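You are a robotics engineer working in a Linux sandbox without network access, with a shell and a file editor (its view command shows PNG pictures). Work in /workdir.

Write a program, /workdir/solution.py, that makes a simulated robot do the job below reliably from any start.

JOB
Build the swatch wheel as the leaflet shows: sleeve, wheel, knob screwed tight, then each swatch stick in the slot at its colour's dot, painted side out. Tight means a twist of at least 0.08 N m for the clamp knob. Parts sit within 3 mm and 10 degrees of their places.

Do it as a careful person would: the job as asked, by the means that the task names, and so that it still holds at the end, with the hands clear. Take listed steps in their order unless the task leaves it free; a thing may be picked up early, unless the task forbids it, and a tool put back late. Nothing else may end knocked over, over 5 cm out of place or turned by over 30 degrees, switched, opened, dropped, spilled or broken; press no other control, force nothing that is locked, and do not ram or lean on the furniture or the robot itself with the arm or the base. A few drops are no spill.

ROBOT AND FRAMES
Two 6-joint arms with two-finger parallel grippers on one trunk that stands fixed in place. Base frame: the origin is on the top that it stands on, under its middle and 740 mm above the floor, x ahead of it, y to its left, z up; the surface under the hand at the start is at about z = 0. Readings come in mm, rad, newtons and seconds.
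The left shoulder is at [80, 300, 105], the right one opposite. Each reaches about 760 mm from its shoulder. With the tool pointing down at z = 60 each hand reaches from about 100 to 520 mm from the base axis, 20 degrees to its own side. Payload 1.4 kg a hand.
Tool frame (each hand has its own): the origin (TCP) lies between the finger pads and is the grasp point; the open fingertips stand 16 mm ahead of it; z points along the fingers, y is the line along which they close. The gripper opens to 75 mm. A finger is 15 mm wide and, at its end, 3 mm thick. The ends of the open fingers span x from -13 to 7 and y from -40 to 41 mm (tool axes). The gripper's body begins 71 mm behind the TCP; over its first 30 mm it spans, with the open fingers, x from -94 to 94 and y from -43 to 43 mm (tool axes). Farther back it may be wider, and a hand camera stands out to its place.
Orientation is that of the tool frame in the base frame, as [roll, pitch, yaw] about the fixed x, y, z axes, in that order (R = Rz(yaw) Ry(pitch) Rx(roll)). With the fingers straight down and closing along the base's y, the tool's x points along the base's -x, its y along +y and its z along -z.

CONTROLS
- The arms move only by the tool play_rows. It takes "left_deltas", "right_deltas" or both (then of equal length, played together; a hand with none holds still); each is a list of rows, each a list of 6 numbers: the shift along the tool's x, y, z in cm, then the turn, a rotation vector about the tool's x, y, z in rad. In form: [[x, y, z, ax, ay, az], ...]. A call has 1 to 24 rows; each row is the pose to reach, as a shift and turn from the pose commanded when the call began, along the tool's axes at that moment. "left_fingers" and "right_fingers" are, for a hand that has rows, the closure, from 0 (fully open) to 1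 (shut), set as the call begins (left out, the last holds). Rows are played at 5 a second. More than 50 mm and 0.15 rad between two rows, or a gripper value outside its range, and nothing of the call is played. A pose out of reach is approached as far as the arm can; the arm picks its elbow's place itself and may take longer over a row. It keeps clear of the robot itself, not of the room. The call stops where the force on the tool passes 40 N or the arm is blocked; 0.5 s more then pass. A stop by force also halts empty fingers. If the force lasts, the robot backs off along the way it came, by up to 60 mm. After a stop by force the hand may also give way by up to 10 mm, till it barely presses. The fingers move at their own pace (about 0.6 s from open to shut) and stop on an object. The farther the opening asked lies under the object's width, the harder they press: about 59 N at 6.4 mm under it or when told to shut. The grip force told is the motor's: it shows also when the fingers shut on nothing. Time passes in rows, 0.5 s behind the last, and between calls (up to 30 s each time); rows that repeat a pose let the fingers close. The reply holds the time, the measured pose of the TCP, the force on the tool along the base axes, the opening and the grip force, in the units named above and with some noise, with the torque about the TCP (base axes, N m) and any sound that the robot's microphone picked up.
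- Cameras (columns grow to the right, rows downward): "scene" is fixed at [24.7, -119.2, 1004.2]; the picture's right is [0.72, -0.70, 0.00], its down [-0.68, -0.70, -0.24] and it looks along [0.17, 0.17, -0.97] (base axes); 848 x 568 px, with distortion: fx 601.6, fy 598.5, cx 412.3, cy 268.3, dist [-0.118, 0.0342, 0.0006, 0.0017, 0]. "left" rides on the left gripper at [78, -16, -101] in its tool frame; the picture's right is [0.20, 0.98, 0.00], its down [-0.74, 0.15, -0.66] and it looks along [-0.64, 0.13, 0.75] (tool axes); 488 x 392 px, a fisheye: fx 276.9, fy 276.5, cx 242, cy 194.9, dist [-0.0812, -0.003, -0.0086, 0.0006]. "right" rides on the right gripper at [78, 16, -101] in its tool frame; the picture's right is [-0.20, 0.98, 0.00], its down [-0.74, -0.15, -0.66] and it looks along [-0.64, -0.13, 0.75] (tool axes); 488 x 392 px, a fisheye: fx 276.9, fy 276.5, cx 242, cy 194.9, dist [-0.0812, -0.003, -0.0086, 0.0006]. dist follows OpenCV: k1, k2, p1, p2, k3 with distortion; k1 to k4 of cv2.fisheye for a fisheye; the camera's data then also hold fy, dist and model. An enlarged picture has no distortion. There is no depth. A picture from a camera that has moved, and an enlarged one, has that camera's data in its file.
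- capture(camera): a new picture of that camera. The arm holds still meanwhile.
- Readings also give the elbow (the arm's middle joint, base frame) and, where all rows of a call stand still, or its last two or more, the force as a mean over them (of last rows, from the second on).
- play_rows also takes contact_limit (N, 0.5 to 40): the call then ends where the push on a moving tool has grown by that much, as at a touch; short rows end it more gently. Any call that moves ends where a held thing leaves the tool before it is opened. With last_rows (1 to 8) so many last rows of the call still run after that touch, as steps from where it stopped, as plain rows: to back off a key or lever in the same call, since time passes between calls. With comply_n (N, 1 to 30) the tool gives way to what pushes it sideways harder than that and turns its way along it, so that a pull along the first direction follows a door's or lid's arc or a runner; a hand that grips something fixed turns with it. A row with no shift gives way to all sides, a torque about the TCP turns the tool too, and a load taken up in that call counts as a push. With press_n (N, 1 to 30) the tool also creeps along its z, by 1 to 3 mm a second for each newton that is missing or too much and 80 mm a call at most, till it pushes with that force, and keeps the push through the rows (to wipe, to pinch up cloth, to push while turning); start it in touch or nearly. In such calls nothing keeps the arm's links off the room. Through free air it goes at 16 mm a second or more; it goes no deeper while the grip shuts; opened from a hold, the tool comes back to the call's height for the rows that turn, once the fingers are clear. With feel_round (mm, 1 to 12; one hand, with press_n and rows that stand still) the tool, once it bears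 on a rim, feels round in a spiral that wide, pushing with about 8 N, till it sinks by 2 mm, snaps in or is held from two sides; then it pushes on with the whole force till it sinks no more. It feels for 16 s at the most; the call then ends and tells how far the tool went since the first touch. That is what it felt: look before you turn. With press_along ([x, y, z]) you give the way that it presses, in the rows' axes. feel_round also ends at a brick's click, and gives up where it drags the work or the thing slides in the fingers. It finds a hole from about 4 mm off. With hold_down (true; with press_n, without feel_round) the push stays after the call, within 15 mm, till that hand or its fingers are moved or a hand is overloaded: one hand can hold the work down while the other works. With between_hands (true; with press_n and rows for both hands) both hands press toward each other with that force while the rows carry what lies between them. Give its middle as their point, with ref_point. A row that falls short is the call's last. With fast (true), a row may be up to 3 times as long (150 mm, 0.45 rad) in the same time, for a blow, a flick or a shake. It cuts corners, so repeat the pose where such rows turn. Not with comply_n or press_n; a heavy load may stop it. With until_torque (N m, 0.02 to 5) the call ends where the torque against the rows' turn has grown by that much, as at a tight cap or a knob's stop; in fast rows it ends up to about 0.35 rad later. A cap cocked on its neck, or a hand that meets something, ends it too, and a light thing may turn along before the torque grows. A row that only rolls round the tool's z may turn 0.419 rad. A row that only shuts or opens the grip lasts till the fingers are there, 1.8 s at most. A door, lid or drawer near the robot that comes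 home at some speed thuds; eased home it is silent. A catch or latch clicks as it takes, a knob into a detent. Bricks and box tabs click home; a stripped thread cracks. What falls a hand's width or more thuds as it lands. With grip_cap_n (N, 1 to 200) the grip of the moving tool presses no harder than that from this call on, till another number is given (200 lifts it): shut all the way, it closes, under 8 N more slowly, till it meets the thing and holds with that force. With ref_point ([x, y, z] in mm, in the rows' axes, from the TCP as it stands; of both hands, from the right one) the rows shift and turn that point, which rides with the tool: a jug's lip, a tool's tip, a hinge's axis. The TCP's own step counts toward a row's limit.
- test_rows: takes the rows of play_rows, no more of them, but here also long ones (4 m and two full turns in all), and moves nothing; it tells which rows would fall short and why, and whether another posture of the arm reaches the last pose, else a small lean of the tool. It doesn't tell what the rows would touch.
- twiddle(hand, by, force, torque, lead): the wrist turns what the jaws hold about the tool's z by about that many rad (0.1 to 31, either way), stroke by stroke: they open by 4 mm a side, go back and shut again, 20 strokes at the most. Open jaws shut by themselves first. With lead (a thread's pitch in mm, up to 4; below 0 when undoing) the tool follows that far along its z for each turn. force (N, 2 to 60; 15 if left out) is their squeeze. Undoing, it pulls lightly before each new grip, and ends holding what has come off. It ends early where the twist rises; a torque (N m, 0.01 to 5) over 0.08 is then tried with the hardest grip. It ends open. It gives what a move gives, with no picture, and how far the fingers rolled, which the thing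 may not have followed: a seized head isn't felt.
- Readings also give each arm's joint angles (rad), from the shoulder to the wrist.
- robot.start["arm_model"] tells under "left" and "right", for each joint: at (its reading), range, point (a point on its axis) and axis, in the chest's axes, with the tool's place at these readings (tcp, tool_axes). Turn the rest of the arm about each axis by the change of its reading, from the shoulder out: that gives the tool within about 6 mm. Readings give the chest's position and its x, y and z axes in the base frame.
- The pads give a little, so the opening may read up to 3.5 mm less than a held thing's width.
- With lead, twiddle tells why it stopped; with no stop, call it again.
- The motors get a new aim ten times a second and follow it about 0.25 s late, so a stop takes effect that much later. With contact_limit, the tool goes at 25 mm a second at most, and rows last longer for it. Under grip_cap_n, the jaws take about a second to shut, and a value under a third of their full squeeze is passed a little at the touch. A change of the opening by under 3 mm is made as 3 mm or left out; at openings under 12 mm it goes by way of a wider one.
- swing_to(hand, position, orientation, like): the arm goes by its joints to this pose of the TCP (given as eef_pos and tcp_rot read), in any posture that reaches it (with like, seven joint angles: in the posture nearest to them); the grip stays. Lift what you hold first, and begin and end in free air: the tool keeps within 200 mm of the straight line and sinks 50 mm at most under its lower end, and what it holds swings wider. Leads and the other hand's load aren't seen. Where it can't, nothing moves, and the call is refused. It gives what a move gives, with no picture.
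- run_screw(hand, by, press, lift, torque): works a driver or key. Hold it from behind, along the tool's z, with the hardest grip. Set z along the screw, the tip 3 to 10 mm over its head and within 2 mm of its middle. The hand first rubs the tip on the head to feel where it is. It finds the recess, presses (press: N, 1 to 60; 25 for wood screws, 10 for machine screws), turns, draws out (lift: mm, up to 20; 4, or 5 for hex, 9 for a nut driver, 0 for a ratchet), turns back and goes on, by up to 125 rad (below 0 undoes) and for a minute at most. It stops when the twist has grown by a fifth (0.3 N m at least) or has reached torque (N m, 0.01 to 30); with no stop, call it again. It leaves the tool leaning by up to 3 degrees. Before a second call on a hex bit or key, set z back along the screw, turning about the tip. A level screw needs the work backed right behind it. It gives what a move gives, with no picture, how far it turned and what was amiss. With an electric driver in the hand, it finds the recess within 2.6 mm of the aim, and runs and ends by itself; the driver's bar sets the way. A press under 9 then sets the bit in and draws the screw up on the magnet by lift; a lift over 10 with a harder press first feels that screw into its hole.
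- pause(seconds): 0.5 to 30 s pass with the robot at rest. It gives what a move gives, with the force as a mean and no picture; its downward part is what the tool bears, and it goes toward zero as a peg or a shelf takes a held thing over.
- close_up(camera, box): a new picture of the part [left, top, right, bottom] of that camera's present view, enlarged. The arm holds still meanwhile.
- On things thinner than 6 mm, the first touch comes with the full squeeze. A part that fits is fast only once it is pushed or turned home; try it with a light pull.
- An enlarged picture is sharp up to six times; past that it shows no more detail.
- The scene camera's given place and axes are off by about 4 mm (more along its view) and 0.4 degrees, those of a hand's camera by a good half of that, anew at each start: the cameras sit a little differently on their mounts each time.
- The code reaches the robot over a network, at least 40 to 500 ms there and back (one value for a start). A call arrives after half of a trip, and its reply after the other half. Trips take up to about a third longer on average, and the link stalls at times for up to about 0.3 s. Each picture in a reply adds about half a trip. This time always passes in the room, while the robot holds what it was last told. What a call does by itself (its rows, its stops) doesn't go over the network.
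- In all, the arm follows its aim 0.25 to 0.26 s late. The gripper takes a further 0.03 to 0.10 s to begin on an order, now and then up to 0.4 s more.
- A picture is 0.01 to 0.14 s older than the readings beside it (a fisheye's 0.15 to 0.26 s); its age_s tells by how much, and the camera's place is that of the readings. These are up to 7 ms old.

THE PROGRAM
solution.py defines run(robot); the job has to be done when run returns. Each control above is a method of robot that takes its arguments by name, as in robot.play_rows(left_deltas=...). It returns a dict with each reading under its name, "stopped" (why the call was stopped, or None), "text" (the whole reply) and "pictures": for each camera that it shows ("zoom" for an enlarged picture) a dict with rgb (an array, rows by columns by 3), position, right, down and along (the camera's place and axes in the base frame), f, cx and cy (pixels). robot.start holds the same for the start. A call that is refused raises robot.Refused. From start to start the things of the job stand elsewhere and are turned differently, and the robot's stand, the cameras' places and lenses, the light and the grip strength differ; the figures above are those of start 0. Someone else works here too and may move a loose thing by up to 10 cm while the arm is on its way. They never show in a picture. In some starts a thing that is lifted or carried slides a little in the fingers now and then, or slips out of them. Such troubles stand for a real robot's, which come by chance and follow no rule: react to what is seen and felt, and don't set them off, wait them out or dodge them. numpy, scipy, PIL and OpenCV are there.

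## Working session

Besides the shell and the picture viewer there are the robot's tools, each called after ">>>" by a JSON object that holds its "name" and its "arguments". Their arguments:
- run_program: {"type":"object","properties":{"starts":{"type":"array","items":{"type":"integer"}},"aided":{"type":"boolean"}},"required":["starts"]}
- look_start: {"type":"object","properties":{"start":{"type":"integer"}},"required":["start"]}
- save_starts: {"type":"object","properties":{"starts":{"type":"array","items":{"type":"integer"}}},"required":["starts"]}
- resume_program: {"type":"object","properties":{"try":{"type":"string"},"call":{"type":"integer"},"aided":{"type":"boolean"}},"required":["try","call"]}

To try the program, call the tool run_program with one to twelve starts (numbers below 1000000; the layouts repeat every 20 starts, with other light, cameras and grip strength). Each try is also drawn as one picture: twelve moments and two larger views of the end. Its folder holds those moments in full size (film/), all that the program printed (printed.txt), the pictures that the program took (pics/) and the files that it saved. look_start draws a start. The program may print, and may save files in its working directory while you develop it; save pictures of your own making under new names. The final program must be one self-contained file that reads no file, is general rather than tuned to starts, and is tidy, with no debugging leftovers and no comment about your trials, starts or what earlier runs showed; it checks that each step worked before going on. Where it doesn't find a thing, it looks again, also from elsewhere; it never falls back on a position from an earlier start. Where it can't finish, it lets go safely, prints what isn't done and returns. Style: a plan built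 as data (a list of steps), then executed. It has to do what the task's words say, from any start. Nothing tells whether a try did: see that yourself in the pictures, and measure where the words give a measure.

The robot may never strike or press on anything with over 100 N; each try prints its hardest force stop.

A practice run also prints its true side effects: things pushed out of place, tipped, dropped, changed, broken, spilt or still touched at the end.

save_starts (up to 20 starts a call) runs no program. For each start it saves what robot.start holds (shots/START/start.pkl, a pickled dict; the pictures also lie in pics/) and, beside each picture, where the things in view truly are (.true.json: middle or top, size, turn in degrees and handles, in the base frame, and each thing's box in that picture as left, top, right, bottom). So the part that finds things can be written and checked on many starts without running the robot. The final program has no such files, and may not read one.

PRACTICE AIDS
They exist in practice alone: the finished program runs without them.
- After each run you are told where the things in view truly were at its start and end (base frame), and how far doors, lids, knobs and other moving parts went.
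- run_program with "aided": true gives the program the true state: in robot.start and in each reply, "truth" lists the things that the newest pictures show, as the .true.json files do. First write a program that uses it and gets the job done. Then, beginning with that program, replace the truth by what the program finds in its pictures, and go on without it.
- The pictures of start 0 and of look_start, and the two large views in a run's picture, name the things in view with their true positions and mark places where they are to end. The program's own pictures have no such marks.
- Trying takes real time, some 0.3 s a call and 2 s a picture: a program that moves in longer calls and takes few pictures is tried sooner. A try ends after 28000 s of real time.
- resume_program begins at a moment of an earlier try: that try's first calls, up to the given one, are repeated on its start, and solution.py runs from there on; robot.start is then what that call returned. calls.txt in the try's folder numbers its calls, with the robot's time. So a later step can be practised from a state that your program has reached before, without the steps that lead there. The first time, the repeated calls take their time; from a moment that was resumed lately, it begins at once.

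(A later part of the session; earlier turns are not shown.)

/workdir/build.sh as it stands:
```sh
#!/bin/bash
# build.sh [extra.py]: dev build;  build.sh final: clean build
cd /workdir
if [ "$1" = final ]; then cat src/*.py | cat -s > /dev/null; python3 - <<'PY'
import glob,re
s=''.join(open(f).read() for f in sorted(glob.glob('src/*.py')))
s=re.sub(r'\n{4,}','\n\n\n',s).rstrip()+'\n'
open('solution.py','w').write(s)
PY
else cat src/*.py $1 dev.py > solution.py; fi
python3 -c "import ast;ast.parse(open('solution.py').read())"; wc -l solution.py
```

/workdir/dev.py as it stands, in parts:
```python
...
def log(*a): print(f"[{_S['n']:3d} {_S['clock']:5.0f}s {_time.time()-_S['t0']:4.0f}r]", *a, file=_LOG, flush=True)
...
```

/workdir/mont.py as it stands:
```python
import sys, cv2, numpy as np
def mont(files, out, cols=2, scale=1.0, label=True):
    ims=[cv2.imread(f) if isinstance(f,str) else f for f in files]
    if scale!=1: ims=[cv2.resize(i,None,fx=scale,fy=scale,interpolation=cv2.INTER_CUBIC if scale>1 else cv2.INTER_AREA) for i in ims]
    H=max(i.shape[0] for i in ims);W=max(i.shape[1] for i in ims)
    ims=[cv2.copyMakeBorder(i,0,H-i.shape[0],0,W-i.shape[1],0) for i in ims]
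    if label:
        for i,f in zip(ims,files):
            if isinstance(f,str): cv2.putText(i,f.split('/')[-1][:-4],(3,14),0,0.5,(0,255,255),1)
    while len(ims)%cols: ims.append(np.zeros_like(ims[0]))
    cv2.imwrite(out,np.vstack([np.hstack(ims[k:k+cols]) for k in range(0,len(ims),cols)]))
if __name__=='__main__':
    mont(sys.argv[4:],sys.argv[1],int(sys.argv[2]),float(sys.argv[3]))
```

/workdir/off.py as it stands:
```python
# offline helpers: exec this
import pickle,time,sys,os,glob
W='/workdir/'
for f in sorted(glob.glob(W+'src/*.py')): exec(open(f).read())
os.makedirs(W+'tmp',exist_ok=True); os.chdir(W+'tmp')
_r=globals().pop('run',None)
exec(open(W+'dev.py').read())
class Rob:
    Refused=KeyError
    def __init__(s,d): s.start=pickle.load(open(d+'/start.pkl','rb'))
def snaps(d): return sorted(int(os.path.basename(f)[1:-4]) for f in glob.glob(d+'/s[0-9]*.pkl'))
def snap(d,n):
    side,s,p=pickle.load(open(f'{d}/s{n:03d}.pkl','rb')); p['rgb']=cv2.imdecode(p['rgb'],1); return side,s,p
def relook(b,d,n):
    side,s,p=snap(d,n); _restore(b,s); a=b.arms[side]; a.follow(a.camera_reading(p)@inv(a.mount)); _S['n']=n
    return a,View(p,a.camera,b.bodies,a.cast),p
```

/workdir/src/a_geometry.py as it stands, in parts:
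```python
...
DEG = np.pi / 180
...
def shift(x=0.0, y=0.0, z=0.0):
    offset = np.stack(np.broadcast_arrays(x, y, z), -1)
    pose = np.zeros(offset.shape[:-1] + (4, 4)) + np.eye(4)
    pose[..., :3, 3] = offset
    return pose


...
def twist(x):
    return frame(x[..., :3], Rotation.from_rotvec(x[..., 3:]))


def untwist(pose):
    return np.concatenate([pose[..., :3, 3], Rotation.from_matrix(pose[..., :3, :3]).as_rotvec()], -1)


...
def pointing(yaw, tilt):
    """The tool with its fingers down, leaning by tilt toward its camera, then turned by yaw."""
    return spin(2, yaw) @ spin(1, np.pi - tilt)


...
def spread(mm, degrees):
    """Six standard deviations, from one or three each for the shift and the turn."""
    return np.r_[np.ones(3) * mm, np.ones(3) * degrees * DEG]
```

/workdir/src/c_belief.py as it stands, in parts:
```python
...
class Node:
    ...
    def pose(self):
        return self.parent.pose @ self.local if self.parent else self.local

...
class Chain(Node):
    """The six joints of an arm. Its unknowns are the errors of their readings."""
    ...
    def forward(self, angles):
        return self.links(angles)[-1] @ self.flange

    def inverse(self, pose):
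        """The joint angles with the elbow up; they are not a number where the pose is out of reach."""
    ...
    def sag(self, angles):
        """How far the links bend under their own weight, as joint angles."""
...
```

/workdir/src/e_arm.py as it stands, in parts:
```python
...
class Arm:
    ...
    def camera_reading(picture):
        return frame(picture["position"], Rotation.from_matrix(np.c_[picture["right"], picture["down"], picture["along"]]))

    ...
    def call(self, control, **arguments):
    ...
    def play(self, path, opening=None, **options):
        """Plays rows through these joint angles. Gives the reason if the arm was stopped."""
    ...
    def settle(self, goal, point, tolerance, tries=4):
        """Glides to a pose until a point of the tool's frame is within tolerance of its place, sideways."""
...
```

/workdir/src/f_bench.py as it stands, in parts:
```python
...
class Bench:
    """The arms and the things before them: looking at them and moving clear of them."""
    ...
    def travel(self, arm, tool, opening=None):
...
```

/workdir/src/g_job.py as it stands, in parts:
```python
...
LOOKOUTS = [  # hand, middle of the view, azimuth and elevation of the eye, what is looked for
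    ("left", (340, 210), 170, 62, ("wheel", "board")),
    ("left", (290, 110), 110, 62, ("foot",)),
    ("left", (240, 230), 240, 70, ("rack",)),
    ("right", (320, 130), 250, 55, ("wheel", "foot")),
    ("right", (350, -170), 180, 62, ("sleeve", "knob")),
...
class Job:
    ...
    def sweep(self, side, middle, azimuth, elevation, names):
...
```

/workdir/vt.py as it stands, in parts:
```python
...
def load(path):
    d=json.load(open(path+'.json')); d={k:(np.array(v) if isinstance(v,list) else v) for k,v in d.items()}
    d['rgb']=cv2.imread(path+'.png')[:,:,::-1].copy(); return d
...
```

```bash
cd /workdir && grep -v "wide\|zoom\|finger" tmp/log.txt | cut -c1-5,24-105 | sed -n 52,230p | awk '{$1=$1};1' | cut -c1-90 | grep -v " n 0 " | awk '/FAIL/ || $9>12 || $10>12' | head -70; cd tmp; python3 ../mont.py m.png 2 0.7 v014.jpg v021.jpg v022.jpg v024.jpg
```

```text
[ 24 ok knob n 42 share 0.43 chi 2.8 step [ 0.54 0.48 0.15 -0.06 -0.07 -1.14] sd
[ 25 FAIL sleeve n 41 share 0.12 chi 0.3 step [ 0.07 0.32 -0.53 0.07 0.01 -0.19] s
[ 27 ok wheel n 118 share 0.98 chi 4.9 step [ 0.04 -1.72 -0.53 -0.01 0.03 -0.1 ] s
[ 27 ok foot n 32 share 0.97 chi 0.5 step [-0.07 0.15 0.1 -0.03 -0.03 0.01] sd
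[ 27 ok rack n 97 share 0.71 chi 17.5 step [ 1.45 -0.03 0.99 0.09 -0.13 -0.46] sd
[ 27 ok board n 83 share 0.89 chi 24.0 step [-0.2 -2.64 0.31 0.07 0.07 -0.01] s
[ 27 ok sleeve n 40 share 0.67 chi 4.3 step [-0.63 -0.12 0.74 -0.16 -0.16 0.64] s
[ 27 ok knob n 42 share 1.00 chi 23.2 step [ 0.03 0.28 1.56 -0.43 0.07 -1.44] sd
[ 28 ok knob n 42 share 0.43 chi 10.1 step [-0.44 -1.09 2.43 -0.34 -0.21 -2.52] sd
[ 30 ok board n 55 share 1.00 chi 8.5 step [-0.47 -1.04 0.09 -0. 0.07 -0.15] sd
[ 30 ok sleeve n 41 share 1.00 chi 25.8 step [-0.24 1.81 -0.59 -0.58 0.02 0.53]
[ 30 ok knob n 27 share 1.00 chi 2.9 step [ 0.41 0.06 -0.86 -0.26 0.17 0.94] sd
[ 31 ok sleeve n 50 share 1.00 chi 14.4 step [ 0.71 0.24 0.41 -0.31 -0.71 3.03]
[ 33 ok rack n 45 share 0.98 chi 4.6 step [ 0.75 -0.11 0.11 0.02 -0.03 -0.23] sd
[ 33 ok board n 47 share 0.96 chi 15.2 step [ 0.33 -1.61 -0.81 -0.14 -0.12 -0.11] s
[ 33 ok sleeve n 41 share 1.00 chi 5.0 step [ 0.39 -0.56 -1.03 0.12 -0.2 0.54] s
[ 33 ok knob n 27 share 1.00 chi 1.4 step [ 0.11 -0.13 -0.76 -0.17 -0.06 -0.99] sd
[ 34 FAIL knob n 42 share 0.33 chi 29.5 step [0.82 0.63 0.54 0.27 0.25 0.96] sd [0.3
[ 36 ok wheel n 262 share 0.75 chi 1.1 step [ 0.58 0.24 0.51 -0.01 -0.04 0.01] s
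[ 36 ok foot n 160 share 0.84 chi 6.3 step [ 0.59 1.13 -0.15 -0.11 -0.13 -0.13] sd
[ 36 ok board n 99 share 0.93 chi 5.6 step [ 0.2 0.05 0.06 -0.1 -0.09 0.12] sd
[ 37 ok wheel n 265 share 0.85 chi 23.9 step [-0.28 0.51 -0.96 -0.05 0.09 0.06]
[ 37 ok foot n 160 share 0.85 chi 9.8 step [-0.45 -1. 0.23 -0.09 0.07 -0.28] sd
[ 37 ok board n 42 share 0.98 chi 1.1 step [ 0.03 0.02 -0.03 -0.04 -0. 0.02] sd
[ 38 ok wheel n 53 share 0.90 chi 5.1 step [ 0.08 0.45 -0.06 -0.02 -0.06 0.14] sd
[ 38 ok foot n 41 share 0.63 chi 1.6 step [-0.17 -0.3 0.37 -0.03 0.04 0. ] sd
[ 38 ok board n 14 share 1.00 chi 3.2 step [-0.04 0.1 -0.15 -0.03 0.04 0.05] sd
[ 40 ok wheel n 326 share 0.91 chi 15.5 step [-1.4 -0.19 -2.12 -0.01 0.23 -0.04]
[ 40 ok foot n 147 share 0.83 chi 2.5 step [ 0.28 0.02 -0.67 -0.09 -0.1 -0.03] sd
[ 40 ok rack n 17 share 0.86 chi 0.7 step [-0.19 0.18 0.07 -0.01 -0.01 -0.01] sd
[ 40 ok board n 86 share 1.00 chi 2.7 step [-0.13 -0.09 0.16 -0.09 -0.01 0.03] sd
[ 40 ok sleeve n 40 share 0.99 chi 4.0 step [ 1.23 -0.72 -1.67 -0.14 -0.06 0.43] s
[ 40 ok knob n 29 share 1.00 chi 1.8 step [ 0.62 -0.58 -1.13 0.02 0.03 -0.46] sd
[ 41 FAIL wheel n 22 share 0.17 chi 0.8 step [-0.31 0.05 0.09 0.01 -0.04 -0.01] sd
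[ 41 FAIL foot n 146 share 0.70 chi 44.8 step [ 0.92 0.69 0.56 0.03 -0.01 -0.02] s
[ 42 FAIL foot n 69 share 0.39 chi 8.2 step [-0.13 0.56 0.5 0.06 0.09 0.01] sd
[ 42 FAIL board n 13 share 0.01 chi 0.0 step [-0. 0. -0.01 0. 0. -0. ] sd
[ 45 ok wheel n 204 share 0.96 chi 17.5 step [ 1.09 0.98 -1.71 0.09 -0.23 -0.5 ]
[ 45 ok foot n 160 share 0.83 chi 16.6 step [-0.43 0.09 -1.42 0.33 -0.23 -0.1 ] s
[ 45 ok rack n 149 share 0.89 chi 2.1 step [-0.25 0.06 -0.05 0.01 0.01 -0.12] sd
[ 45 ok board n 68 share 0.99 chi 0.6 step [-0.01 -0.02 -0.07 0.05 0.01 -0.01] sd
[ 45 ok sleeve n 32 share 1.00 chi 1.7 step [-0.46 0.41 0.43 0.01 -0.19 -0.14] s
[ 45 ok knob n 32 share 1.00 chi 2.6 step [ 0.79 -2.02 -1.1 0.12 0.08 -0.24] sd
[ 46 ok foot n 160 share 0.74 chi 17.6 step [0.48 0.45 0.65 0.02 0.04 0.2 ] sd [0.1
[ 46 FAIL rack n 157 share 0.08 chi 13.1 step [ 0.07 0.51 0.82 -0.03 -0.07 0. ] s
[ 46 ok board n 77 share 0.99 chi 26.1 step [-0.12 0.04 0.35 0.09 -0.07 0.27] s
[ 46 ok sleeve n 32 share 0.75 chi 1.2 step [-0.18 0.8 0.4 -0.08 0.19 0.15] s
[ 46 ok knob n 32 share 1.00 chi 8.3 step [ 1.78 -2.78 -1.02 -0.09 0.24 0.96] sd
[ 47 ok foot n 44 share 0.55 chi 3.3 step [0.18 0.31 0.28 0.01 0.03 0. ] sd [0.15
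[ 47 ok board n 14 share 1.00 chi 3.9 step [ 0.14 0.13 0.07 -0.02 -0.07 0.05] sd
[ 47 ok sleeve n 23 share 0.99 chi 6.0 step [ 0.26 0.42 0.02 -0.25 0.47 0.29] s
[ 47 ok knob n 48 share 0.92 chi 7.8 step [-0.86 3.15 0.94 0.86 0.5 -3.6 ] sd
[ 49 ok foot n 159 share 0.85 chi 12.8 step [-0.61 -2.75 -1.52 0.14 0.25 0.14] s
[ 49 ok rack n 46 share 0.68 chi 1.9 step [-0.32 0.08 -0.77 -0.15 0.06 -0.03] sd
[ 49 ok board n 78 share 0.85 chi 10.1 step [-0. -0.11 -0.65 0.11 0.23 -0.1 ] s
[ 49 ok sleeve n 18 share 1.00 chi 1.2 step [ 0.61 -1. -0.9 -0.03 0.01 0.03] s
[ 49 ok knob n 29 share 1.00 chi 2.9 step [ 0.62 -1.19 -1.08 0.17 -0.01 0.08] sd
[ 50 ok foot n 159 share 0.62 chi 24.2 step [ 0.4 0.82 0.56 -0.02 0.15 0.23] s
[ 50 ok board n 29 share 1.00 chi 1.5 step [ 0.02 0.01 -0.14 -0.05 0.03 0.03] sd
[ 50 FAIL sleeve n 5 share 0.00 chi 0.0 step [0. 0. 0. 0. 0. 0.] sd [1.16 1.56 1.05 0
[ 50 FAIL knob n 10 share 0.00 chi 0.0 step [0. 0. 0. 0. 0. 0.] sd [1.94 2.51 1.6 0.
[ 51 ok foot n 50 share 0.81 chi 28.9 step [ 0.06 0.8 0.43 -0.25 0.39 0.03] sd
[ 51 ok board n 14 share 0.71 chi 3.0 step [-0.03 0.08 0.25 -0.05 -0.07 0.04] sd
[ 53 ok foot n 151 share 0.80 chi 8.2 step [ 1.36 0.91 -0.6 0.13 -0.07 0.05] sd
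[ 53 ok rack n 94 share 0.53 chi 16.9 step [ 0.87 -0.38 1.6 0.35 -0.09 -0.26] sd
[ 53 ok board n 84 share 0.94 chi 27.0 step [ 0.6 0.68 0.66 0.1 -0.16 0.24] s
[ 53 ok sleeve n 41 share 0.65 chi 11.2 step [ 0.71 0.15 -0.15 -0.11 0.7 -0.79]
[ 54 ok foot n 151 share 0.78 chi 2.9 step [-0.05 -0.1 0.29 0.06 0.03 0.14] sd
[ 54 ok rack n 85 share 0.70 chi 1.1 step [-0.13 0.18 -0.24 -0.03 0.01 0.03] sd
[ 54 ok board n 25 share 0.96 chi 1.4 step [-0.01 0.01 0.03 0.04 0. 0.05] sd
```

View /workdir/tmp/m.png

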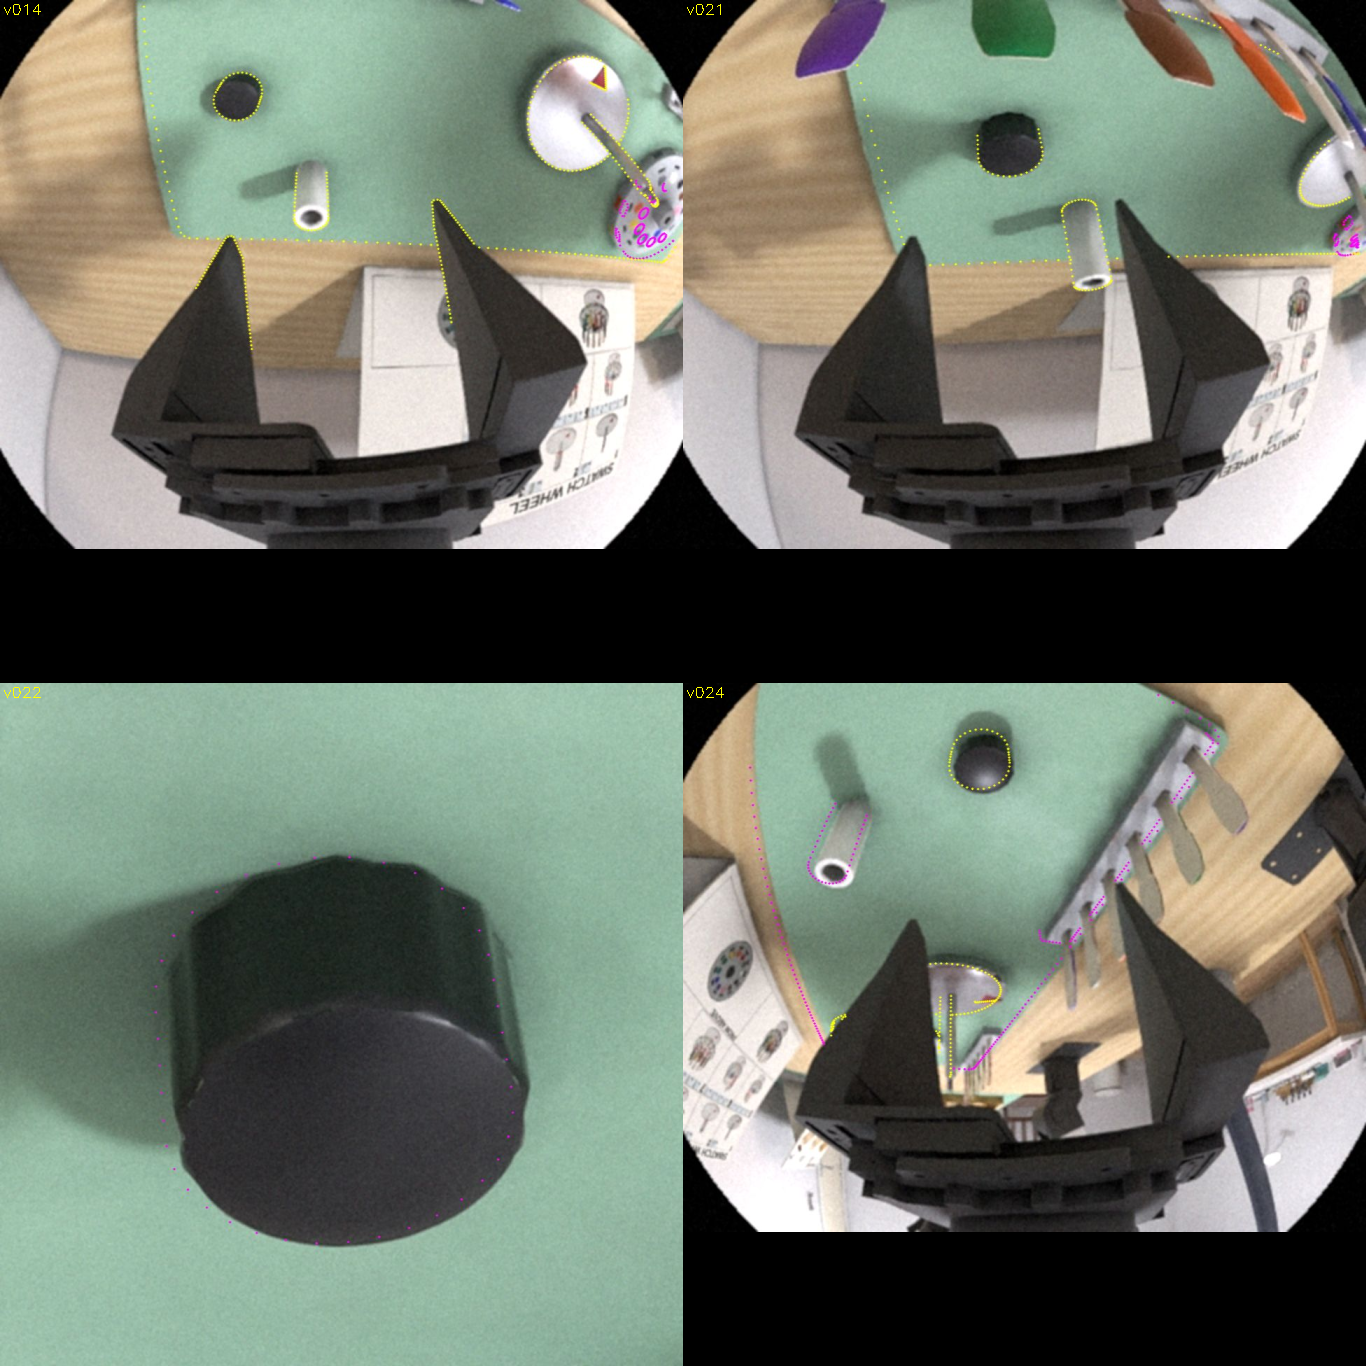

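```bash
cd /workdir && cat ba.py; python3 - <<'E'
import json
for i in range(20):
    d=json.load(open(f'/workdir/shots/{i}/pics/000_scene.true.json'))
    d=d if isinstance(d,list) else d['things']
    print(i,[(t['centre'],t['size'],t['yaw']) for t in d if 'board' in t['name']],end=' ')
E
```

```text
exec(open('/workdir/off.py').read())
from scipy.spatial import cKDTree
D=dict(bx=130,by=315,br=8, fR=54.5,fz=8,a0=-53,a1=-32,aw=9.3,az=10,pr=6,pf=4.5,ps=92.5,pc=95.5,pcr=4.4,tr=2.85,tz=107,tz2=108.5,
  rx=12,ry=99,rz=12, dR=47,dr=8,dz=14.3,wR=77,wz=14,hR=16,hz=33,sR=62,sx=2.9,sy=6.9,lw=8,l0=3,l1=11,
  sr=10,sb=6.3,sbz=49.2, kr=14.1,kz=17,kt=13.3,
  sw=5.5,st=1.5,pz=28,h0=47.5,w0=6.5,h1=50,w1=8,h2=62,w2=8,h3=70,w3=6.5,h4=74,w4=5,he=0,dm=2.6,dw=3,d0=53,d1=66)
if os.path.exists('D.pkl'): D.update(pickle.load(open('D.pkl','rb')))
def mk(name,D):
    g=type('G',(),D)
    if name=='board':
        c=block((-g.bx+g.br,g.bx-g.br),(-g.by+g.br,g.by-g.br),[0]); return Shape([Solid(np.vstack([rod(g.br,-8,0,12,x,y) for x,y,_ in c]),FELT,10)],spacing=1000)
    if name=='foot':
        post=np.vstack([rod(g.pr,g.fz,g.ps,24),circle(g.pcr,g.pc,24)]); post[:,0]=np.minimum(post[:,0],g.pf+1e-3*post[:,0]*0)
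        arrow=[(x,y,z) for x,y in ((g.a0,0),(g.a1,g.aw),(g.a1,-g.aw)) for z in (g.fz,g.az)]
        return Shape([Solid(rod(g.fR,0,g.fz,72)),Solid(arrow,PAINTS['red'],2),Solid(post,STEEL),Solid(np.vstack([rod(g.tr,g.pc,g.tz,16),circle(1.8,g.tz2,16)]),STEEL,3)],[mark(circle(g.fR,g.fz,72),Z,STEEL,8)],8)
    if name=='rack': return Shape([Solid(block((-g.rx,g.rx),(-g.ry,g.ry),(0,g.rz)),PLASTIC,3)],spacing=12)
    if name=='wheel':
        m=[mark(apply(s,circle(g.dr,g.dz,20,g.dR)),Z,p) for s,p in zip(WHEEL_SPOKES,PAINTS.values())]
        m+=[mark(apply(s,np.array([(g.sR+a*g.sx,b*g.sy,g.wz) for a,b in((-1,-1),(-1,1),(1,1),(1,-1))])),Z,SHADE) for s in WHEEL_SPOKES]
        m+=[mark(apply(s,np.array([(g.wR+.4,a*g.lw,z) for a,z in((-1,g.l0),(-1,g.l1),(1,g.l1),(1,g.l0))])),s[:3,0],p) for s,p in zip(WHEEL_SPOKES,PAINTS.values())]
        return Shape([Solid(rod(g.wR,0,g.wz,60),PLASTIC,14),Solid(rod(g.hR,g.wz,g.hz),PLASTIC,8)],m,10)
    if name=='sleeve': return Shape([Solid(rod(g.sr,0,50),(185,185,185))],[mark(circle(g.sb,50,16),Z,SHADE)])
    if name=='knob': return Shape([Solid(np.vstack([rod(g.kr,0,g.kz,36),circle(g.kt,18,36)]),(35,35,38),3)])
    paint=PAINTS[name]
    prof=[(g.h0,g.w0),(g.h1,g.w1),(g.h2,g.w2),(g.h3,g.w3),(g.h4,g.w4)]
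    o=np.array([(0,s*h,z) for z,h in prof for s in(-1,1)]); dome=block([g.dm],(-g.dw,g.dw),(g.d0,g.d1))
    stripe=[(g.st,-g.sw,g.pz),(g.st,g.sw,g.pz),(g.st,g.sw,g.h0),(g.st,-g.sw,g.h0)]
    return Shape([Solid(block((-g.st,g.st),(-g.sw,g.sw),(0,g.h0)),BEIGE,1.5),Solid(np.vstack([o-g.st*X,o+g.he*X]),BEIGE,2.5),Solid(np.vstack([o+g.he*X,dome]),paint,2.5)],[mark(stripe,X,paint,2.5)],5)
keys=list(D); OWN=dict(board='bx by br',foot='fR fz a0 a1 aw az pr pf ps pc pcr tr tz tz2',rack='rx ry rz',wheel='dR dr dz wR wz hR hz sR sx sy lw l0 l1',sleeve='sr sb',knob='kr kz kt',stick='sw st pz h0 w0 h1 w1 h2 w2 h3 w3 h4 w4 he dm dw d0 d1')
YS=dict(purple=-262,green=-228,brown=-194,orange=-160,white=-126,blue=-92,red=152,grey=186,teal=220,black=254,yellow=288,pink=322)
runs=[]
for d in (W+'runs/009_start5',W+'runs/009_start12'):
    b=Bench(Rob(d)); views=[]; cams=[]; last=None
    end=pickle.load(open(d+'/end.pkl','rb'))
    for n in snaps(d):
        side,s,p=snap(d,n); _restore(b,end); a=b.arms[side]; a.tool.local=np.eye(4); a.follow(a.camera_reading(p)@inv(a.mount)); a.tool.local=np.eye(4)
        if last!=n-1: cams.append(Node(Belief(),None,inv(b.board.pose@shift(-330,-30,-8))@a.camera.pose))
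        last=n; v=View(p,cams[-1],None,a.cast); v.im=None; v.n=n; v.arm=a; v.ci=len(cams)-1; views.append(v)
    _restore(b,end); G=inv(b.board.pose@shift(-330,-30,-8)); poses=[G@t.pose for t in b.things]
    for t,T in zip(b.things,poses):
        t.parent=None; t.local=T
        if t.name in YS: t.local=shift(227,YS[t.name],8)@spin(2,np.pi)
    b.board.local=shift(330,30,8); b.foot.local=shift(295,30,8)
    for r,y in zip(b.racks,(237,-177)): r.local=shift(227,y,8)@spin(2,np.pi)
    for t in b.things: t.T0=t.local.copy()
    for c in cams: c.T0=c.local.copy()
    runs.append((b,views,cams))
if os.path.exists('BA.pkl'):
    for (b,views,cams),(tp,cp) in zip(runs,pickle.load(open('BA.pkl','rb'))):
        for t,T in zip(b.things+cams,tp+cp): t.local=T
D0=dict(D)
for it,span_mm in enumerate(map(float,sys.argv[1:])):
    shapes={n:mk(n,D) for n in 'board foot rack wheel sleeve knob'.split()+list(PAINTS)}
    fields={}
    for n,ks in OWN.items():
        base=shapes['red' if n=='stick' else n].edges; F=[]
        for k in ks.split():
            e=mk('red' if n=='stick' else n,{**D,k:D[k]+0.004}).edges
            dist,i=cKDTree(np.c_[e[:,0],np.abs(e[:,1])]).query(np.c_[base[:,0],np.abs(base[:,1])]); F.append((e[i,0]-base[:,0])/0.004*(dist<0.02)[:,None])
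        fields[n]=(cKDTree(np.c_[base[:,0],np.abs(base[:,1])]),np.stack(F,1),[keys.index(k) for k in ks.split()])
    N=len(keys)+sum(6*(len(b.things)+len(c)) for b,v,c in runs); H=np.zeros((N,N)); g=np.zeros(N); o=len(keys); stat={}
    H[range(o),range(o)]+=1/1.0
    slots=[]
    for b,views,cams in runs:
        for t in b.things: t.shape=shapes[t.name]
        for t in b.things+cams:
            t.o=o; o+=6; slots.append(t); nm=getattr(t,'name','cam')
            sd=spread(1.5,0.4) if nm=='cam' else spread((.3,.3,.01),(.001,.001,.05)) if nm=='board' else spread((.01,.01,.01),(.01,.01,.02)) if nm in('foot','rack') else spread((.7,.7,.02),(2,3,3)) if nm in YS else spread((5,5,.3),(.01,.01,3))
            e=untwist(inv(t.T0)@t.local)
            if nm in('wheel','sleeve','knob'): e[2]=t.local[2,3]-8; sd[2]=.01; e[3:5]=t.local[2,1],-t.local[2,0]
            H[range(t.o,o),range(t.o,o)]+=1/sd**2; g[t.o:o]+=e/sd**2
        for v in views:
            a=v.arm; a.tool.parent=None; a.tool.local=v.camera.pose@inv(a.camera.local); v.bodies=b.things+a.bodies[:3]
            im=None
            for t in b.things:
                T=inv(v.camera.pose)@t.pose; E=v.visible(t,T)
                if len(E)<6: continue
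                sc=v.focal[0]/np.median(norm(apply(T,E[:,0]),axis=1))
                if t.name in YS and sc<2: continue
                span=np.clip(span_mm*sc,2,14)
                f,nr,w=v.trace(T,E,span); px=v.pixels(apply(T,E[:,0])); r=((px-f)*nr).sum(1); Js=v.slopes(T,E,nr)
                tree,F,ix=fields['stick' if t.name in YS else t.name]; Fi=F[tree.query(np.c_[E[:,0],np.abs(E[:,1])])[1]]
                Jd=(Fi*Js[:,None,:3]).sum(-1); J=np.c_[Jd,Js,-Js@adjoint(inv(T))]
                idx=np.r_[ix,np.arange(6)+t.o,np.arange(6)+v.camera.o]
                ww=w/(1+(r/(span*.4))**2)**2/max(.5,.15*sc)**2
                H[np.ix_(idx,idx)]+=J.T@(J*ww[:,None]); g[idx]+=J.T@(ww*r)
                stat.setdefault('stick' if t.name in YS else t.name,[]).append(w*(abs(r)<max(1,.3*sc)))
                if it==len(sys.argv)-2:
                    if im is None: im=cv2.resize(v.rgb.clip(0,255).astype(np.uint8)[:,:,::-1],None,fx=2,fy=2,interpolation=cv2.INTER_CUBIC)
                    for u,ok in zip(px,(w>.5)&(abs(r)<max(1,.3*sc))): cv2.circle(im,tuple(np.round(((u+.5)*2-.5)*8).astype(int)),10,(0,255,255) if ok else (255,0,255),-1,cv2.LINE_AA,3)
            if im is not None and b is runs[1][0]: cv2.imwrite(f'b{v.n:03d}.jpg',im)
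    dx=-np.linalg.solve(H,g)
    for i,k in enumerate(keys): D[k]=D[k]+float(np.clip(dx[i],-1,1))
    for t in slots: t.local=t.local@twist(dx[t.o:t.o+6])
    print(span_mm,{k:round(float(np.concatenate(v).mean()),2) for k,v in stat.items()},flush=True)
print(' '.join(f'{k}={v:.2f}' for k,v in D.items()))
for b,v,c in runs: print([(t.name,_brief(t.pose)) for t in b.things[1:10]])
pickle.dump(D,open('D.pkl','wb')); pickle.dump([([t.local for t in b.things],[x.local for x in c]) for b,v,c in runs],open('BA.pkl','wb'))
pickle.dump([[(x.n,x.arm.side,x.camera.local) for x in v] for b,v,c in runs],open('CAMS.pkl','wb'))
0 [([330.0, 30.0, 10.0], [630.0, 260.0, 20.0], -90.0)] 1 [([330.0, 30.0, 10.0], [630.0, 260.0, 20.0], -90.0)] 2 [] 3 [([330.0, 30.0, 10.0], [630.0, 260.0, 20.0], -90.0)] 4 [([330.0, 30.0, 10.0], [630.0, 260.0, 20.0], -90.0)] 5 [] 6 [([330.0, 30.0, 10.0], [630.0, 260.0, 20.0], -90.0)] 7 [([330.0, 30.0, 10.0], [630.0, 260.0, 20.0], -90.0)] 8 [] 9 [([330.0, 30.0, 10.0], [630.0, 260.0, 20.0], -90.0)] 10 [([330.0, 30.0, 10.0], [630.0, 260.0, 20.0], -90.0)] 11 [([330.0, 30.0, 10.0], [630.0, 260.0, 20.0], -90.0)] 12 [] 13 [([330.0, 30.0, 10.0], [630.0, 260.0, 20.0], -90.0)] 14 [([330.0, 30.0, 10.0], [630.0, 260.0, 20.0], -90.0)] 15 [([330.0, 30.0, 10.0], [630.0, 260.0, 20.0], -90.0)] 16 [] 17 [([330.0, 30.0, 10.0], [630.0, 260.0, 20.0], -90.0)] 18 [([330.0, 30.0, 10.0], [630.0, 260.0, 20.0], -90.0)] 19 [([330.0, 30.0, 10.0], [630.0, 260.0, 20.0], -90.0)] 
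```

```bash
cd /workdir && cat > cal4.py <<'E'
exec(open('/workdir/off.py').read())
from scipy.optimize import least_squares
C=pickle.load(open('CAMS.pkl','rb'))
sets=[]
for d,cams in zip((W+'runs/009_start5',W+'runs/009_start12'),C):
    b=Bench(Rob(d))
    for side,a in b.arms.items():
        Q=[];T=[];N=[];last=None;prev=a.angles;DIR=[]
        for n,s,cam in cams:
            sd,st,p=snap(d,n)
            if s!=side:
                prev=st['arms'][side]['angles'];continue
            if last==n-1: last=n; continue
            last=n
            q=a.chain.inverse(inv(a.chain.root)@a.camera_reading(p)@inv(a.mount)); Q.append(q);T.append(cam);N.append(n);DIR.append(np.sign(q-prev));prev=q
        sets.append((a,np.array(Q),np.array(T),N,np.array(DIR)))
def torq(ch,q):
    old=Chain.FLEX; Chain.FLEX=np.ones(6); t=ch.sag(q); Chain.FLEX=old; return t
TQ=[torq(s[0].chain,s[1]) for s in sets]
def model(i,x,sh,per):
    a,Q,T,N,D=sets[i]; ch=a.chain
    q=Q+x[:6]*DEG+(Chain.FLEX+sh[:6]*DEG)*TQ[i]+sh[6:12]*DEG*np.tanh(TQ[i]/0.05)+sh[12:18]*DEG*D
    if len(per): q=q+per[0:6]*DEG*TQ[i]+per[6:12]*DEG*np.sin(Q)+per[12:18]*DEG*np.cos(Q)
    return ch.root@twist(x[6:12]*spread(1,1))@ch.forward(q)@a.mount@twist(x[12:18]*spread(1,1))
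def run(name,shsd,persd,show=False):
    pri=np.r_[[2,2,2,3,3,3],[4,4,4,.7,.7,.7],[2,2,2,.25,.25,.25]]
    def res(v,raw=False):
        sh=v[:18]*shsd; out=[]
        for i in range(4):
            w=v[18+36*i:54+36*i]
            M=model(i,w[:18]*pri,sh,w[18:]*persd)
            out.append(untwist(inv(M)@sets[i][2])/spread(1,1))
        if raw: return out
        return np.r_[(np.vstack(out)/[.6,.6,.6,.15,.15,.15]).ravel(),v]
    r=least_squares(res,np.zeros(18+144),loss='soft_l1',f_scale=2,max_nfev=12)
    o=res(r.x,True); print(name,'cost',round(r.cost),'rms',np.sqrt((np.vstack(o)**2).mean(0)),'mad',1.48*np.median(abs(np.vstack(o)),0)); print('  shared',(r.x[:18]*shsd).round(2))
    if show:
        for i in range(4):
            w=r.x[18+36*i:54+36*i]; print(sets[i][0].side,(w[:18]*pri).round(1)); print('    per',(w[18:]*persd).round(2))
            if show>1:
              for n,e,q,t in zip(sets[i][3],o[i],sets[i][1],TQ[i]): print('   ',n,e.round(1),np.degrees(q).round(),t.round(1))
z=np.zeros(6);o=np.ones(6)
run('base',np.r_[z,z,z],np.r_[z,z,z],1)
run('flex',np.r_[o*.5,z,z],np.r_[z,z,z])
run('flex+gsign',np.r_[o*.5,o*.5,z],np.r_[z,z,z])
run('flex+gsign+dir',np.r_[o*.5,o*.5,o*.5],np.r_[z,z,z],1)
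run('flex+perflex',np.r_[o*.5,z,z],np.r_[o*.3,z,z])
run('flex+persin',np.r_[o*.5,z,z],np.r_[z,o,o],1)
E
time python3 cal4.py
```

```text
base cost 400 rms [1.01 1.1  0.89 0.19 0.35 0.23] mad [0.76 0.79 0.73 0.13 0.33 0.2 ]
  shared [0. 0. 0. 0. 0. 0. 0. 0. 0. 0. 0. 0. 0. 0. 0. 0. 0. 0.]
left [-0.4  0.1 -0.   2.3 -1.4  2.   9.8 -1.9  0.  -0.3 -0.5 -0.1  1.4 -1.5  0.6  0.2  0.3  0.2]
    per [0. 0. 0. 0. 0. 0. 0. 0. 0. 0. 0. 0. 0. 0. 0. 0. 0. 0.]
right [-0.2 -0.  -1.  -1.  -0.6  0.4 -4.7 -1.2 -1.9 -0.3 -0.9 -0.   2.6 -1.8 -1.4  0.1 -0.  -0.1]
    per [0. 0. 0. 0. 0. 0. 0. 0. 0. 0. 0. 0. 0. 0. 0. 0. 0. 0.]
left [-0.2 -0.2 -0.2 -0.1 -0.9 -5.5 -0.1  2.  -0.8 -0.1 -0.8 -0.   0.1 -0.  -1.7  0.4  0.3  0.2]
    per [0. 0. 0. 0. 0. 0. 0. 0. 0. 0. 0. 0. 0. 0. 0. 0. 0. 0.]
right [ 0.1  0.6 -1.8  0.5  0.   7.1 -3.4 -4.2 -4.4 -0.  -0.9  0.   1.   1.1  2.9  0.3  0.   0. ]
    per [0. 0. 0. 0. 0. 0. 0. 0. 0. 0. 0. 0. 0. 0. 0. 0. 0. 0.]
flex cost 396 rms [0.99 1.11 0.89 0.19 0.34 0.23] mad [0.72 0.75 0.83 0.15 0.34 0.21]
  shared [ 0.    0.01 -0.12  0.27 -0.04  0.31  0.   -0.    0.    0.   -0.   -0.    0.    0.   -0.    0.   -0.   -0.  ]
flex+gsign cost 387 rms [0.97 1.1  0.89 0.18 0.32 0.24] mad [0.74 0.74 0.79 0.15 0.29 0.22]
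  shared [ 0.    0.01 -0.13  0.26  0.59  0.03 -0.    0.01 -0.02  0.02 -0.15  0.57 -0.   -0.    0.   -0.    0.    0.  ]
flex+gsign+dir cost 305 rms [1.   1.01 0.8  0.19 0.22 0.19] mad [0.7  0.85 0.68 0.16 0.2  0.18]
  shared [ 0.    0.   -0.07  0.15  0.38  0.02  0.    0.05 -0.04  0.02 -0.07  0.31 -0.19 -0.03 -0.07 -0.04 -0.08 -0.2 ]
left [-0.5  0.1  0.2  2.3 -1.3  1.9 10.4 -1.7 -1.1 -0.2 -0.5 -0.1  1.2 -1.4  0.1  0.2  0.3  0.2]
    per [-0.  0. -0. -0.  0. -0. -0. -0. -0. -0.  0. -0.  0. -0.  0.  0.  0.  0.]
right [-0.   0.1 -0.2 -1.4 -0.5  0.5 -4.6 -1.6 -0.6 -0.3 -1.  -0.   2.3 -1.7 -1.6  0.1 -0.  -0.1]
    per [-0. -0. -0.  0.  0. -0.  0. -0.  0.  0.  0.  0. -0. -0. -0.  0. -0.  0.]
left [-0.2 -0.2  0.2 -0.3 -0.9 -5.5  0.2  1.8 -0.9 -0.1 -0.8 -0.   0.   0.1 -2.4  0.3  0.3  0.2]
    per [-0. -0. -0. -0. -0. -0.  0. -0.  0.  0.  0.  0. -0.  0. -0.  0.  0. -0.]
right [ 0.2  0.8 -0.9 -0.2 -0.1  7.2 -3.3 -5.6 -1.5 -0.1 -0.9  0.   1.1  0.7  3.   0.3 -0.   0. ]
    per [0. 0. 0. 0. 0. 0. 0. 0. 0. 0. 0. 0. 0. 0. 0. 0. 0. 0.]
flex+perflex cost 395 rms [0.99 1.11 0.88 0.19 0.34 0.23] mad [0.72 0.83 0.8  0.17 0.32 0.21]
  shared [ 0.    0.01 -0.11  0.24 -0.05  0.31  0.   -0.   -0.   -0.   -0.   -0.   -0.   -0.   -0.    0.   -0.    0.  ]
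flex+persin cost 342 rms [0.98 1.11 0.82 0.18 0.27 0.21] mad [0.73 0.91 0.65 0.16 0.21 0.22]
  shared [ 0.   -0.02 -0.04  0.12  0.19  0.06  0.   -0.    0.   -0.    0.    0.   -0.   -0.   -0.    0.   -0.    0.  ]
left [-0.4  0.4  0.5  1.7 -0.7  2.1  9.8 -1.8  0.3 -0.3 -0.6 -0.   1.4 -1.3  0.2  0.3  0.3  0.2]
    per [ 0.   -0.   -0.    0.   -0.   -0.   -0.21  0.39 -0.24  0.31 -0.16 -0.31 -0.18  0.03 -0.15 -0.15 -0.66 -0.09]
right [ 0.3 -0.6 -0.  -1.2 -0.1  0.6 -4.7 -1.9 -0.1 -0.2 -1.2  0.   2.6 -2.  -1.3 -0.  -0.  -0.1]
    per [ 0.    0.    0.    0.   -0.   -0.   -0.82 -0.04 -0.4  -0.29 -0.75 -0.2   0.02  1.1   0.32  0.19 -0.52 -0.14]
left [-0.2  0.1 -0.2 -0.1 -0.8 -5.4  0.1  1.5  0.1 -0.2 -0.9 -0.   0.  -0.7 -1.1  0.3  0.3  0.2]
    per [ 0.   -0.   -0.   -0.    0.   -0.   -0.01  0.46  0.25  0.01 -0.57 -0.07 -0.04 -0.11 -0.17  0.19 -0.12  0.04]
right [-0.4  1.  -0.8 -0.4  0.1  7.  -3.3 -4.5 -2.9  0.1 -1.  -0.1  1.2  1.3  3.   0.2  0.   0. ]
    per [ 0.   -0.   -0.    0.    0.    0.    0.14 -0.31 -0.38  0.37 -0.7  -0.07  0.77 -0.03  0.5   0.56 -0.06  0.3 ]
real	0m30.397s
user	0m32.463s
sys	0m0.292s
```

```bash
cd /workdir && cat > ex2.py <<'E'
def run(robot):
    job = Job(robot); b = job.bench
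    for l in LOOKOUTS[:2]: job.sweep(*l[:4], [n for n in l[4] if n != 'rack'])
    arm = b.arms['left']
    goal = shift(*b.wheel.pose[:3, 3]) @ shift(-15, 0, 85) @ pointing(0, 15 * DEG)
    b.travel(arm, goal)
    q0 = arm.sent.copy()
    def shot(): arm.call('close_up', camera='left', box=[140, 50, 340, 250])
    def go(j, d):
        q = q0.copy(); q[j] += d * DEG
        arm.play(np.linspace(arm.sent, q, 4)[1:]); log('J', j, d, np.degrees(arm.angles - q0)); shot()
    for d in (2, 1.5, 1.25, 1, .75, .5, 0, -1, -.5, -.25, 0, .25, .5, 1): go(0, d)
    for j in (1, 2, 3, 4, 5):
        for d in (2.5, 1.4, 1, 0, -2, -.9, -.5, 0.5): go(j, d)
    rnd = np.random.default_rng(0)
    for k in range(10):
        g = shift(*rnd.normal(size=3) * (3 if k % 2 else 1)) @ goal
        log('settle'); arm.settle(g, np.zeros(3), 0.5)
E
./build.sh ex2.py
```

```text
1088 solution.py
```

>>> {"name": "run_program", "arguments": {"starts": [5,12]}}

```text
start 5: the program ran to its end; ended at 128 s after 145 calls; force stops 0; side effects: none; picture: runs/010_start5/film.png
truly, at the start (base frame, mm): spacer sleeve middle [387.0, -165.0, 33.0], turned -94.0 degrees; slotted wheel middle [357.0, 208.0, 25.0], turned -20.0 degrees; red swatch stick middle [227.0, 152.0, 45.0], turned -90.0 degrees; orange swatch stick middle [227.0, -160.0, 45.0], turned -90.0 degrees; yellow swatch stick middle [227.0, 288.0, 45.0], turned -90.0 degrees; green swatch stick middle [227.0, -228.0, 45.0], turned -90.0 degrees; teal swatch stick middle [227.0, 220.0, 45.0], turned -90.0 degrees; blue swatch stick middle [227.0, -92.0, 45.0], turned -90.0 degrees; purple swatch stick middle [227.0, -262.0, 45.0], turned -90.0 degrees; pink swatch stick middle [227.0, 322.0, 45.0],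 turned -90.0 degrees; brown swatch stick middle [227.0, -194.0, 45.0], turned -90.0 degrees; black swatch stick middle [227.0, 254.0, 45.0], turned -90.0 degrees; white swatch stick middle [227.0, -126.0, 45.0], turned -90.0 degrees; grey swatch stick middle [227.0, 186.0, 45.0], turned -90.0 degrees; clamp knob middle [322.0, -215.0, 17.0], turned -174.0 degrees; swatch wheel leaflet middle [600.0, 96.0, 133.0], turned -92.0 degrees
truly, at the end (base frame, mm): spacer sleeve middle [387.0, -165.0, 33.0], turned -94.0 degrees; slotted wheel middle [357.0, 208.0, 25.0], turned -20.0 degrees; red swatch stick middle [227.0, 152.0, 45.0], turned -90.0 degrees; orange swatch stick middle [227.0, -160.0, 45.0], turned -90.0 degrees; yellow swatch stick middle [227.0, 288.0, 45.0], turned -90.0 degrees; green swatch stick middle [227.0, -228.0, 45.0], turned -90.0 degrees; teal swatch stick middle [227.0, 220.0, 45.0], turned -90.0 degrees; blue swatch stick middle [227.0, -92.0, 45.0], turned -90.0 degrees; purple swatch stick middle [227.0, -262.0, 45.0], turned -90.0 degrees; pink swatch stick middle [227.0, 322.0, 45.0], turned -90.0 degrees; brown swatch stick middle [227.0, -194.0, 45.0], turned -90.0 degrees; black swatch stick middle [227.0, 254.0, 45.0], turned -90.0 degrees; white swatch stick middle [227.0, -126.0, 45.0], turned -90.0 degrees; grey swatch stick middle [227.0, 186.0, 45.0], turned -90.0 degrees; clamp knob middle [322.0, -215.0, 17.0], turned -174.0 degrees; swatch wheel foot middle [295.0, 30.0, 63.0], turned -90.0 degrees

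start 12: the program ran to its end; ended at 119 s after 141 calls; force stops 0; side effects: none; picture: runs/010_start12/film.png
truly, at the start (base frame, mm): spacer sleeve middle [337.0, -147.0, 33.0], turned -51.0 degrees; slotted wheel middle [331.0, 244.0, 25.0], turned -102.0 degrees; red swatch stick middle [227.0, 152.0, 45.0], turned -90.0 degrees; orange swatch stick middle [227.0, -160.0, 45.0], turned -90.0 degrees; yellow swatch stick middle [227.0, 288.0, 45.0], turned -90.0 degrees; green swatch stick middle [227.0, -228.0, 45.0], turned -90.0 degrees; teal swatch stick middle [227.0, 220.0, 45.0], turned -90.0 degrees; blue swatch stick middle [227.0, -92.0, 45.0], turned -90.0 degrees; purple swatch stick middle [227.0, -262.0, 45.0], turned -90.0 degrees; pink swatch stick middle [227.0, 322.0, 45.0], turned -90.0 degrees; brown swatch stick middle [227.0, -194.0, 45.0], turned -90.0 degrees; black swatch stick middle [227.0, 254.0, 45.0], turned -90.0 degrees; white swatch stick middle [227.0, -126.0, 45.0], turned -90.0 degrees; grey swatch stick middle [227.0, 186.0, 45.0], turned -90.0 degrees; clamp knob middle [360.0, -205.0, 17.0], turned -90.0 degrees; swatch wheel leaflet middle [589.0, 105.0, 133.0], turned -92.0 degrees
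truly, at the end (base frame, mm): spacer sleeve middle [337.0, -147.0, 33.0], turned -51.0 degrees; slotted wheel middle [331.0, 244.0, 25.0], turned -102.0 degrees; red swatch stick middle [227.0, 152.0, 45.0], turned -90.0 degrees; orange swatch stick middle [227.0, -160.0, 45.0], turned -90.0 degrees; yellow swatch stick middle [227.0, 288.0, 45.0], turned -90.0 degrees; green swatch stick middle [227.0, -228.0, 45.0], turned -90.0 degrees; teal swatch stick middle [227.0, 220.0, 45.0], turned -90.0 degrees; blue swatch stick middle [227.0, -92.0, 45.0], turned -90.0 degrees; purple swatch stick middle [227.0, -262.0, 45.0], turned -90.0 degrees; pink swatch stick middle [227.0, 322.0, 45.0], turned -90.0 degrees; brown swatch stick middle [227.0, -194.0, 45.0], turned -90.0 degrees; black swatch stick middle [227.0, 254.0, 45.0], turned -90.0 degrees; white swatch stick middle [227.0, -126.0, 45.0], turned -90.0 degrees; grey swatch stick middle [227.0, 186.0, 45.0], turned -90.0 degrees; clamp knob middle [360.0, -205.0, 17.0], turned -90.0 degrees; swatch wheel foot middle [295.0, 30.0, 63.0], turned -90.0 degrees
```

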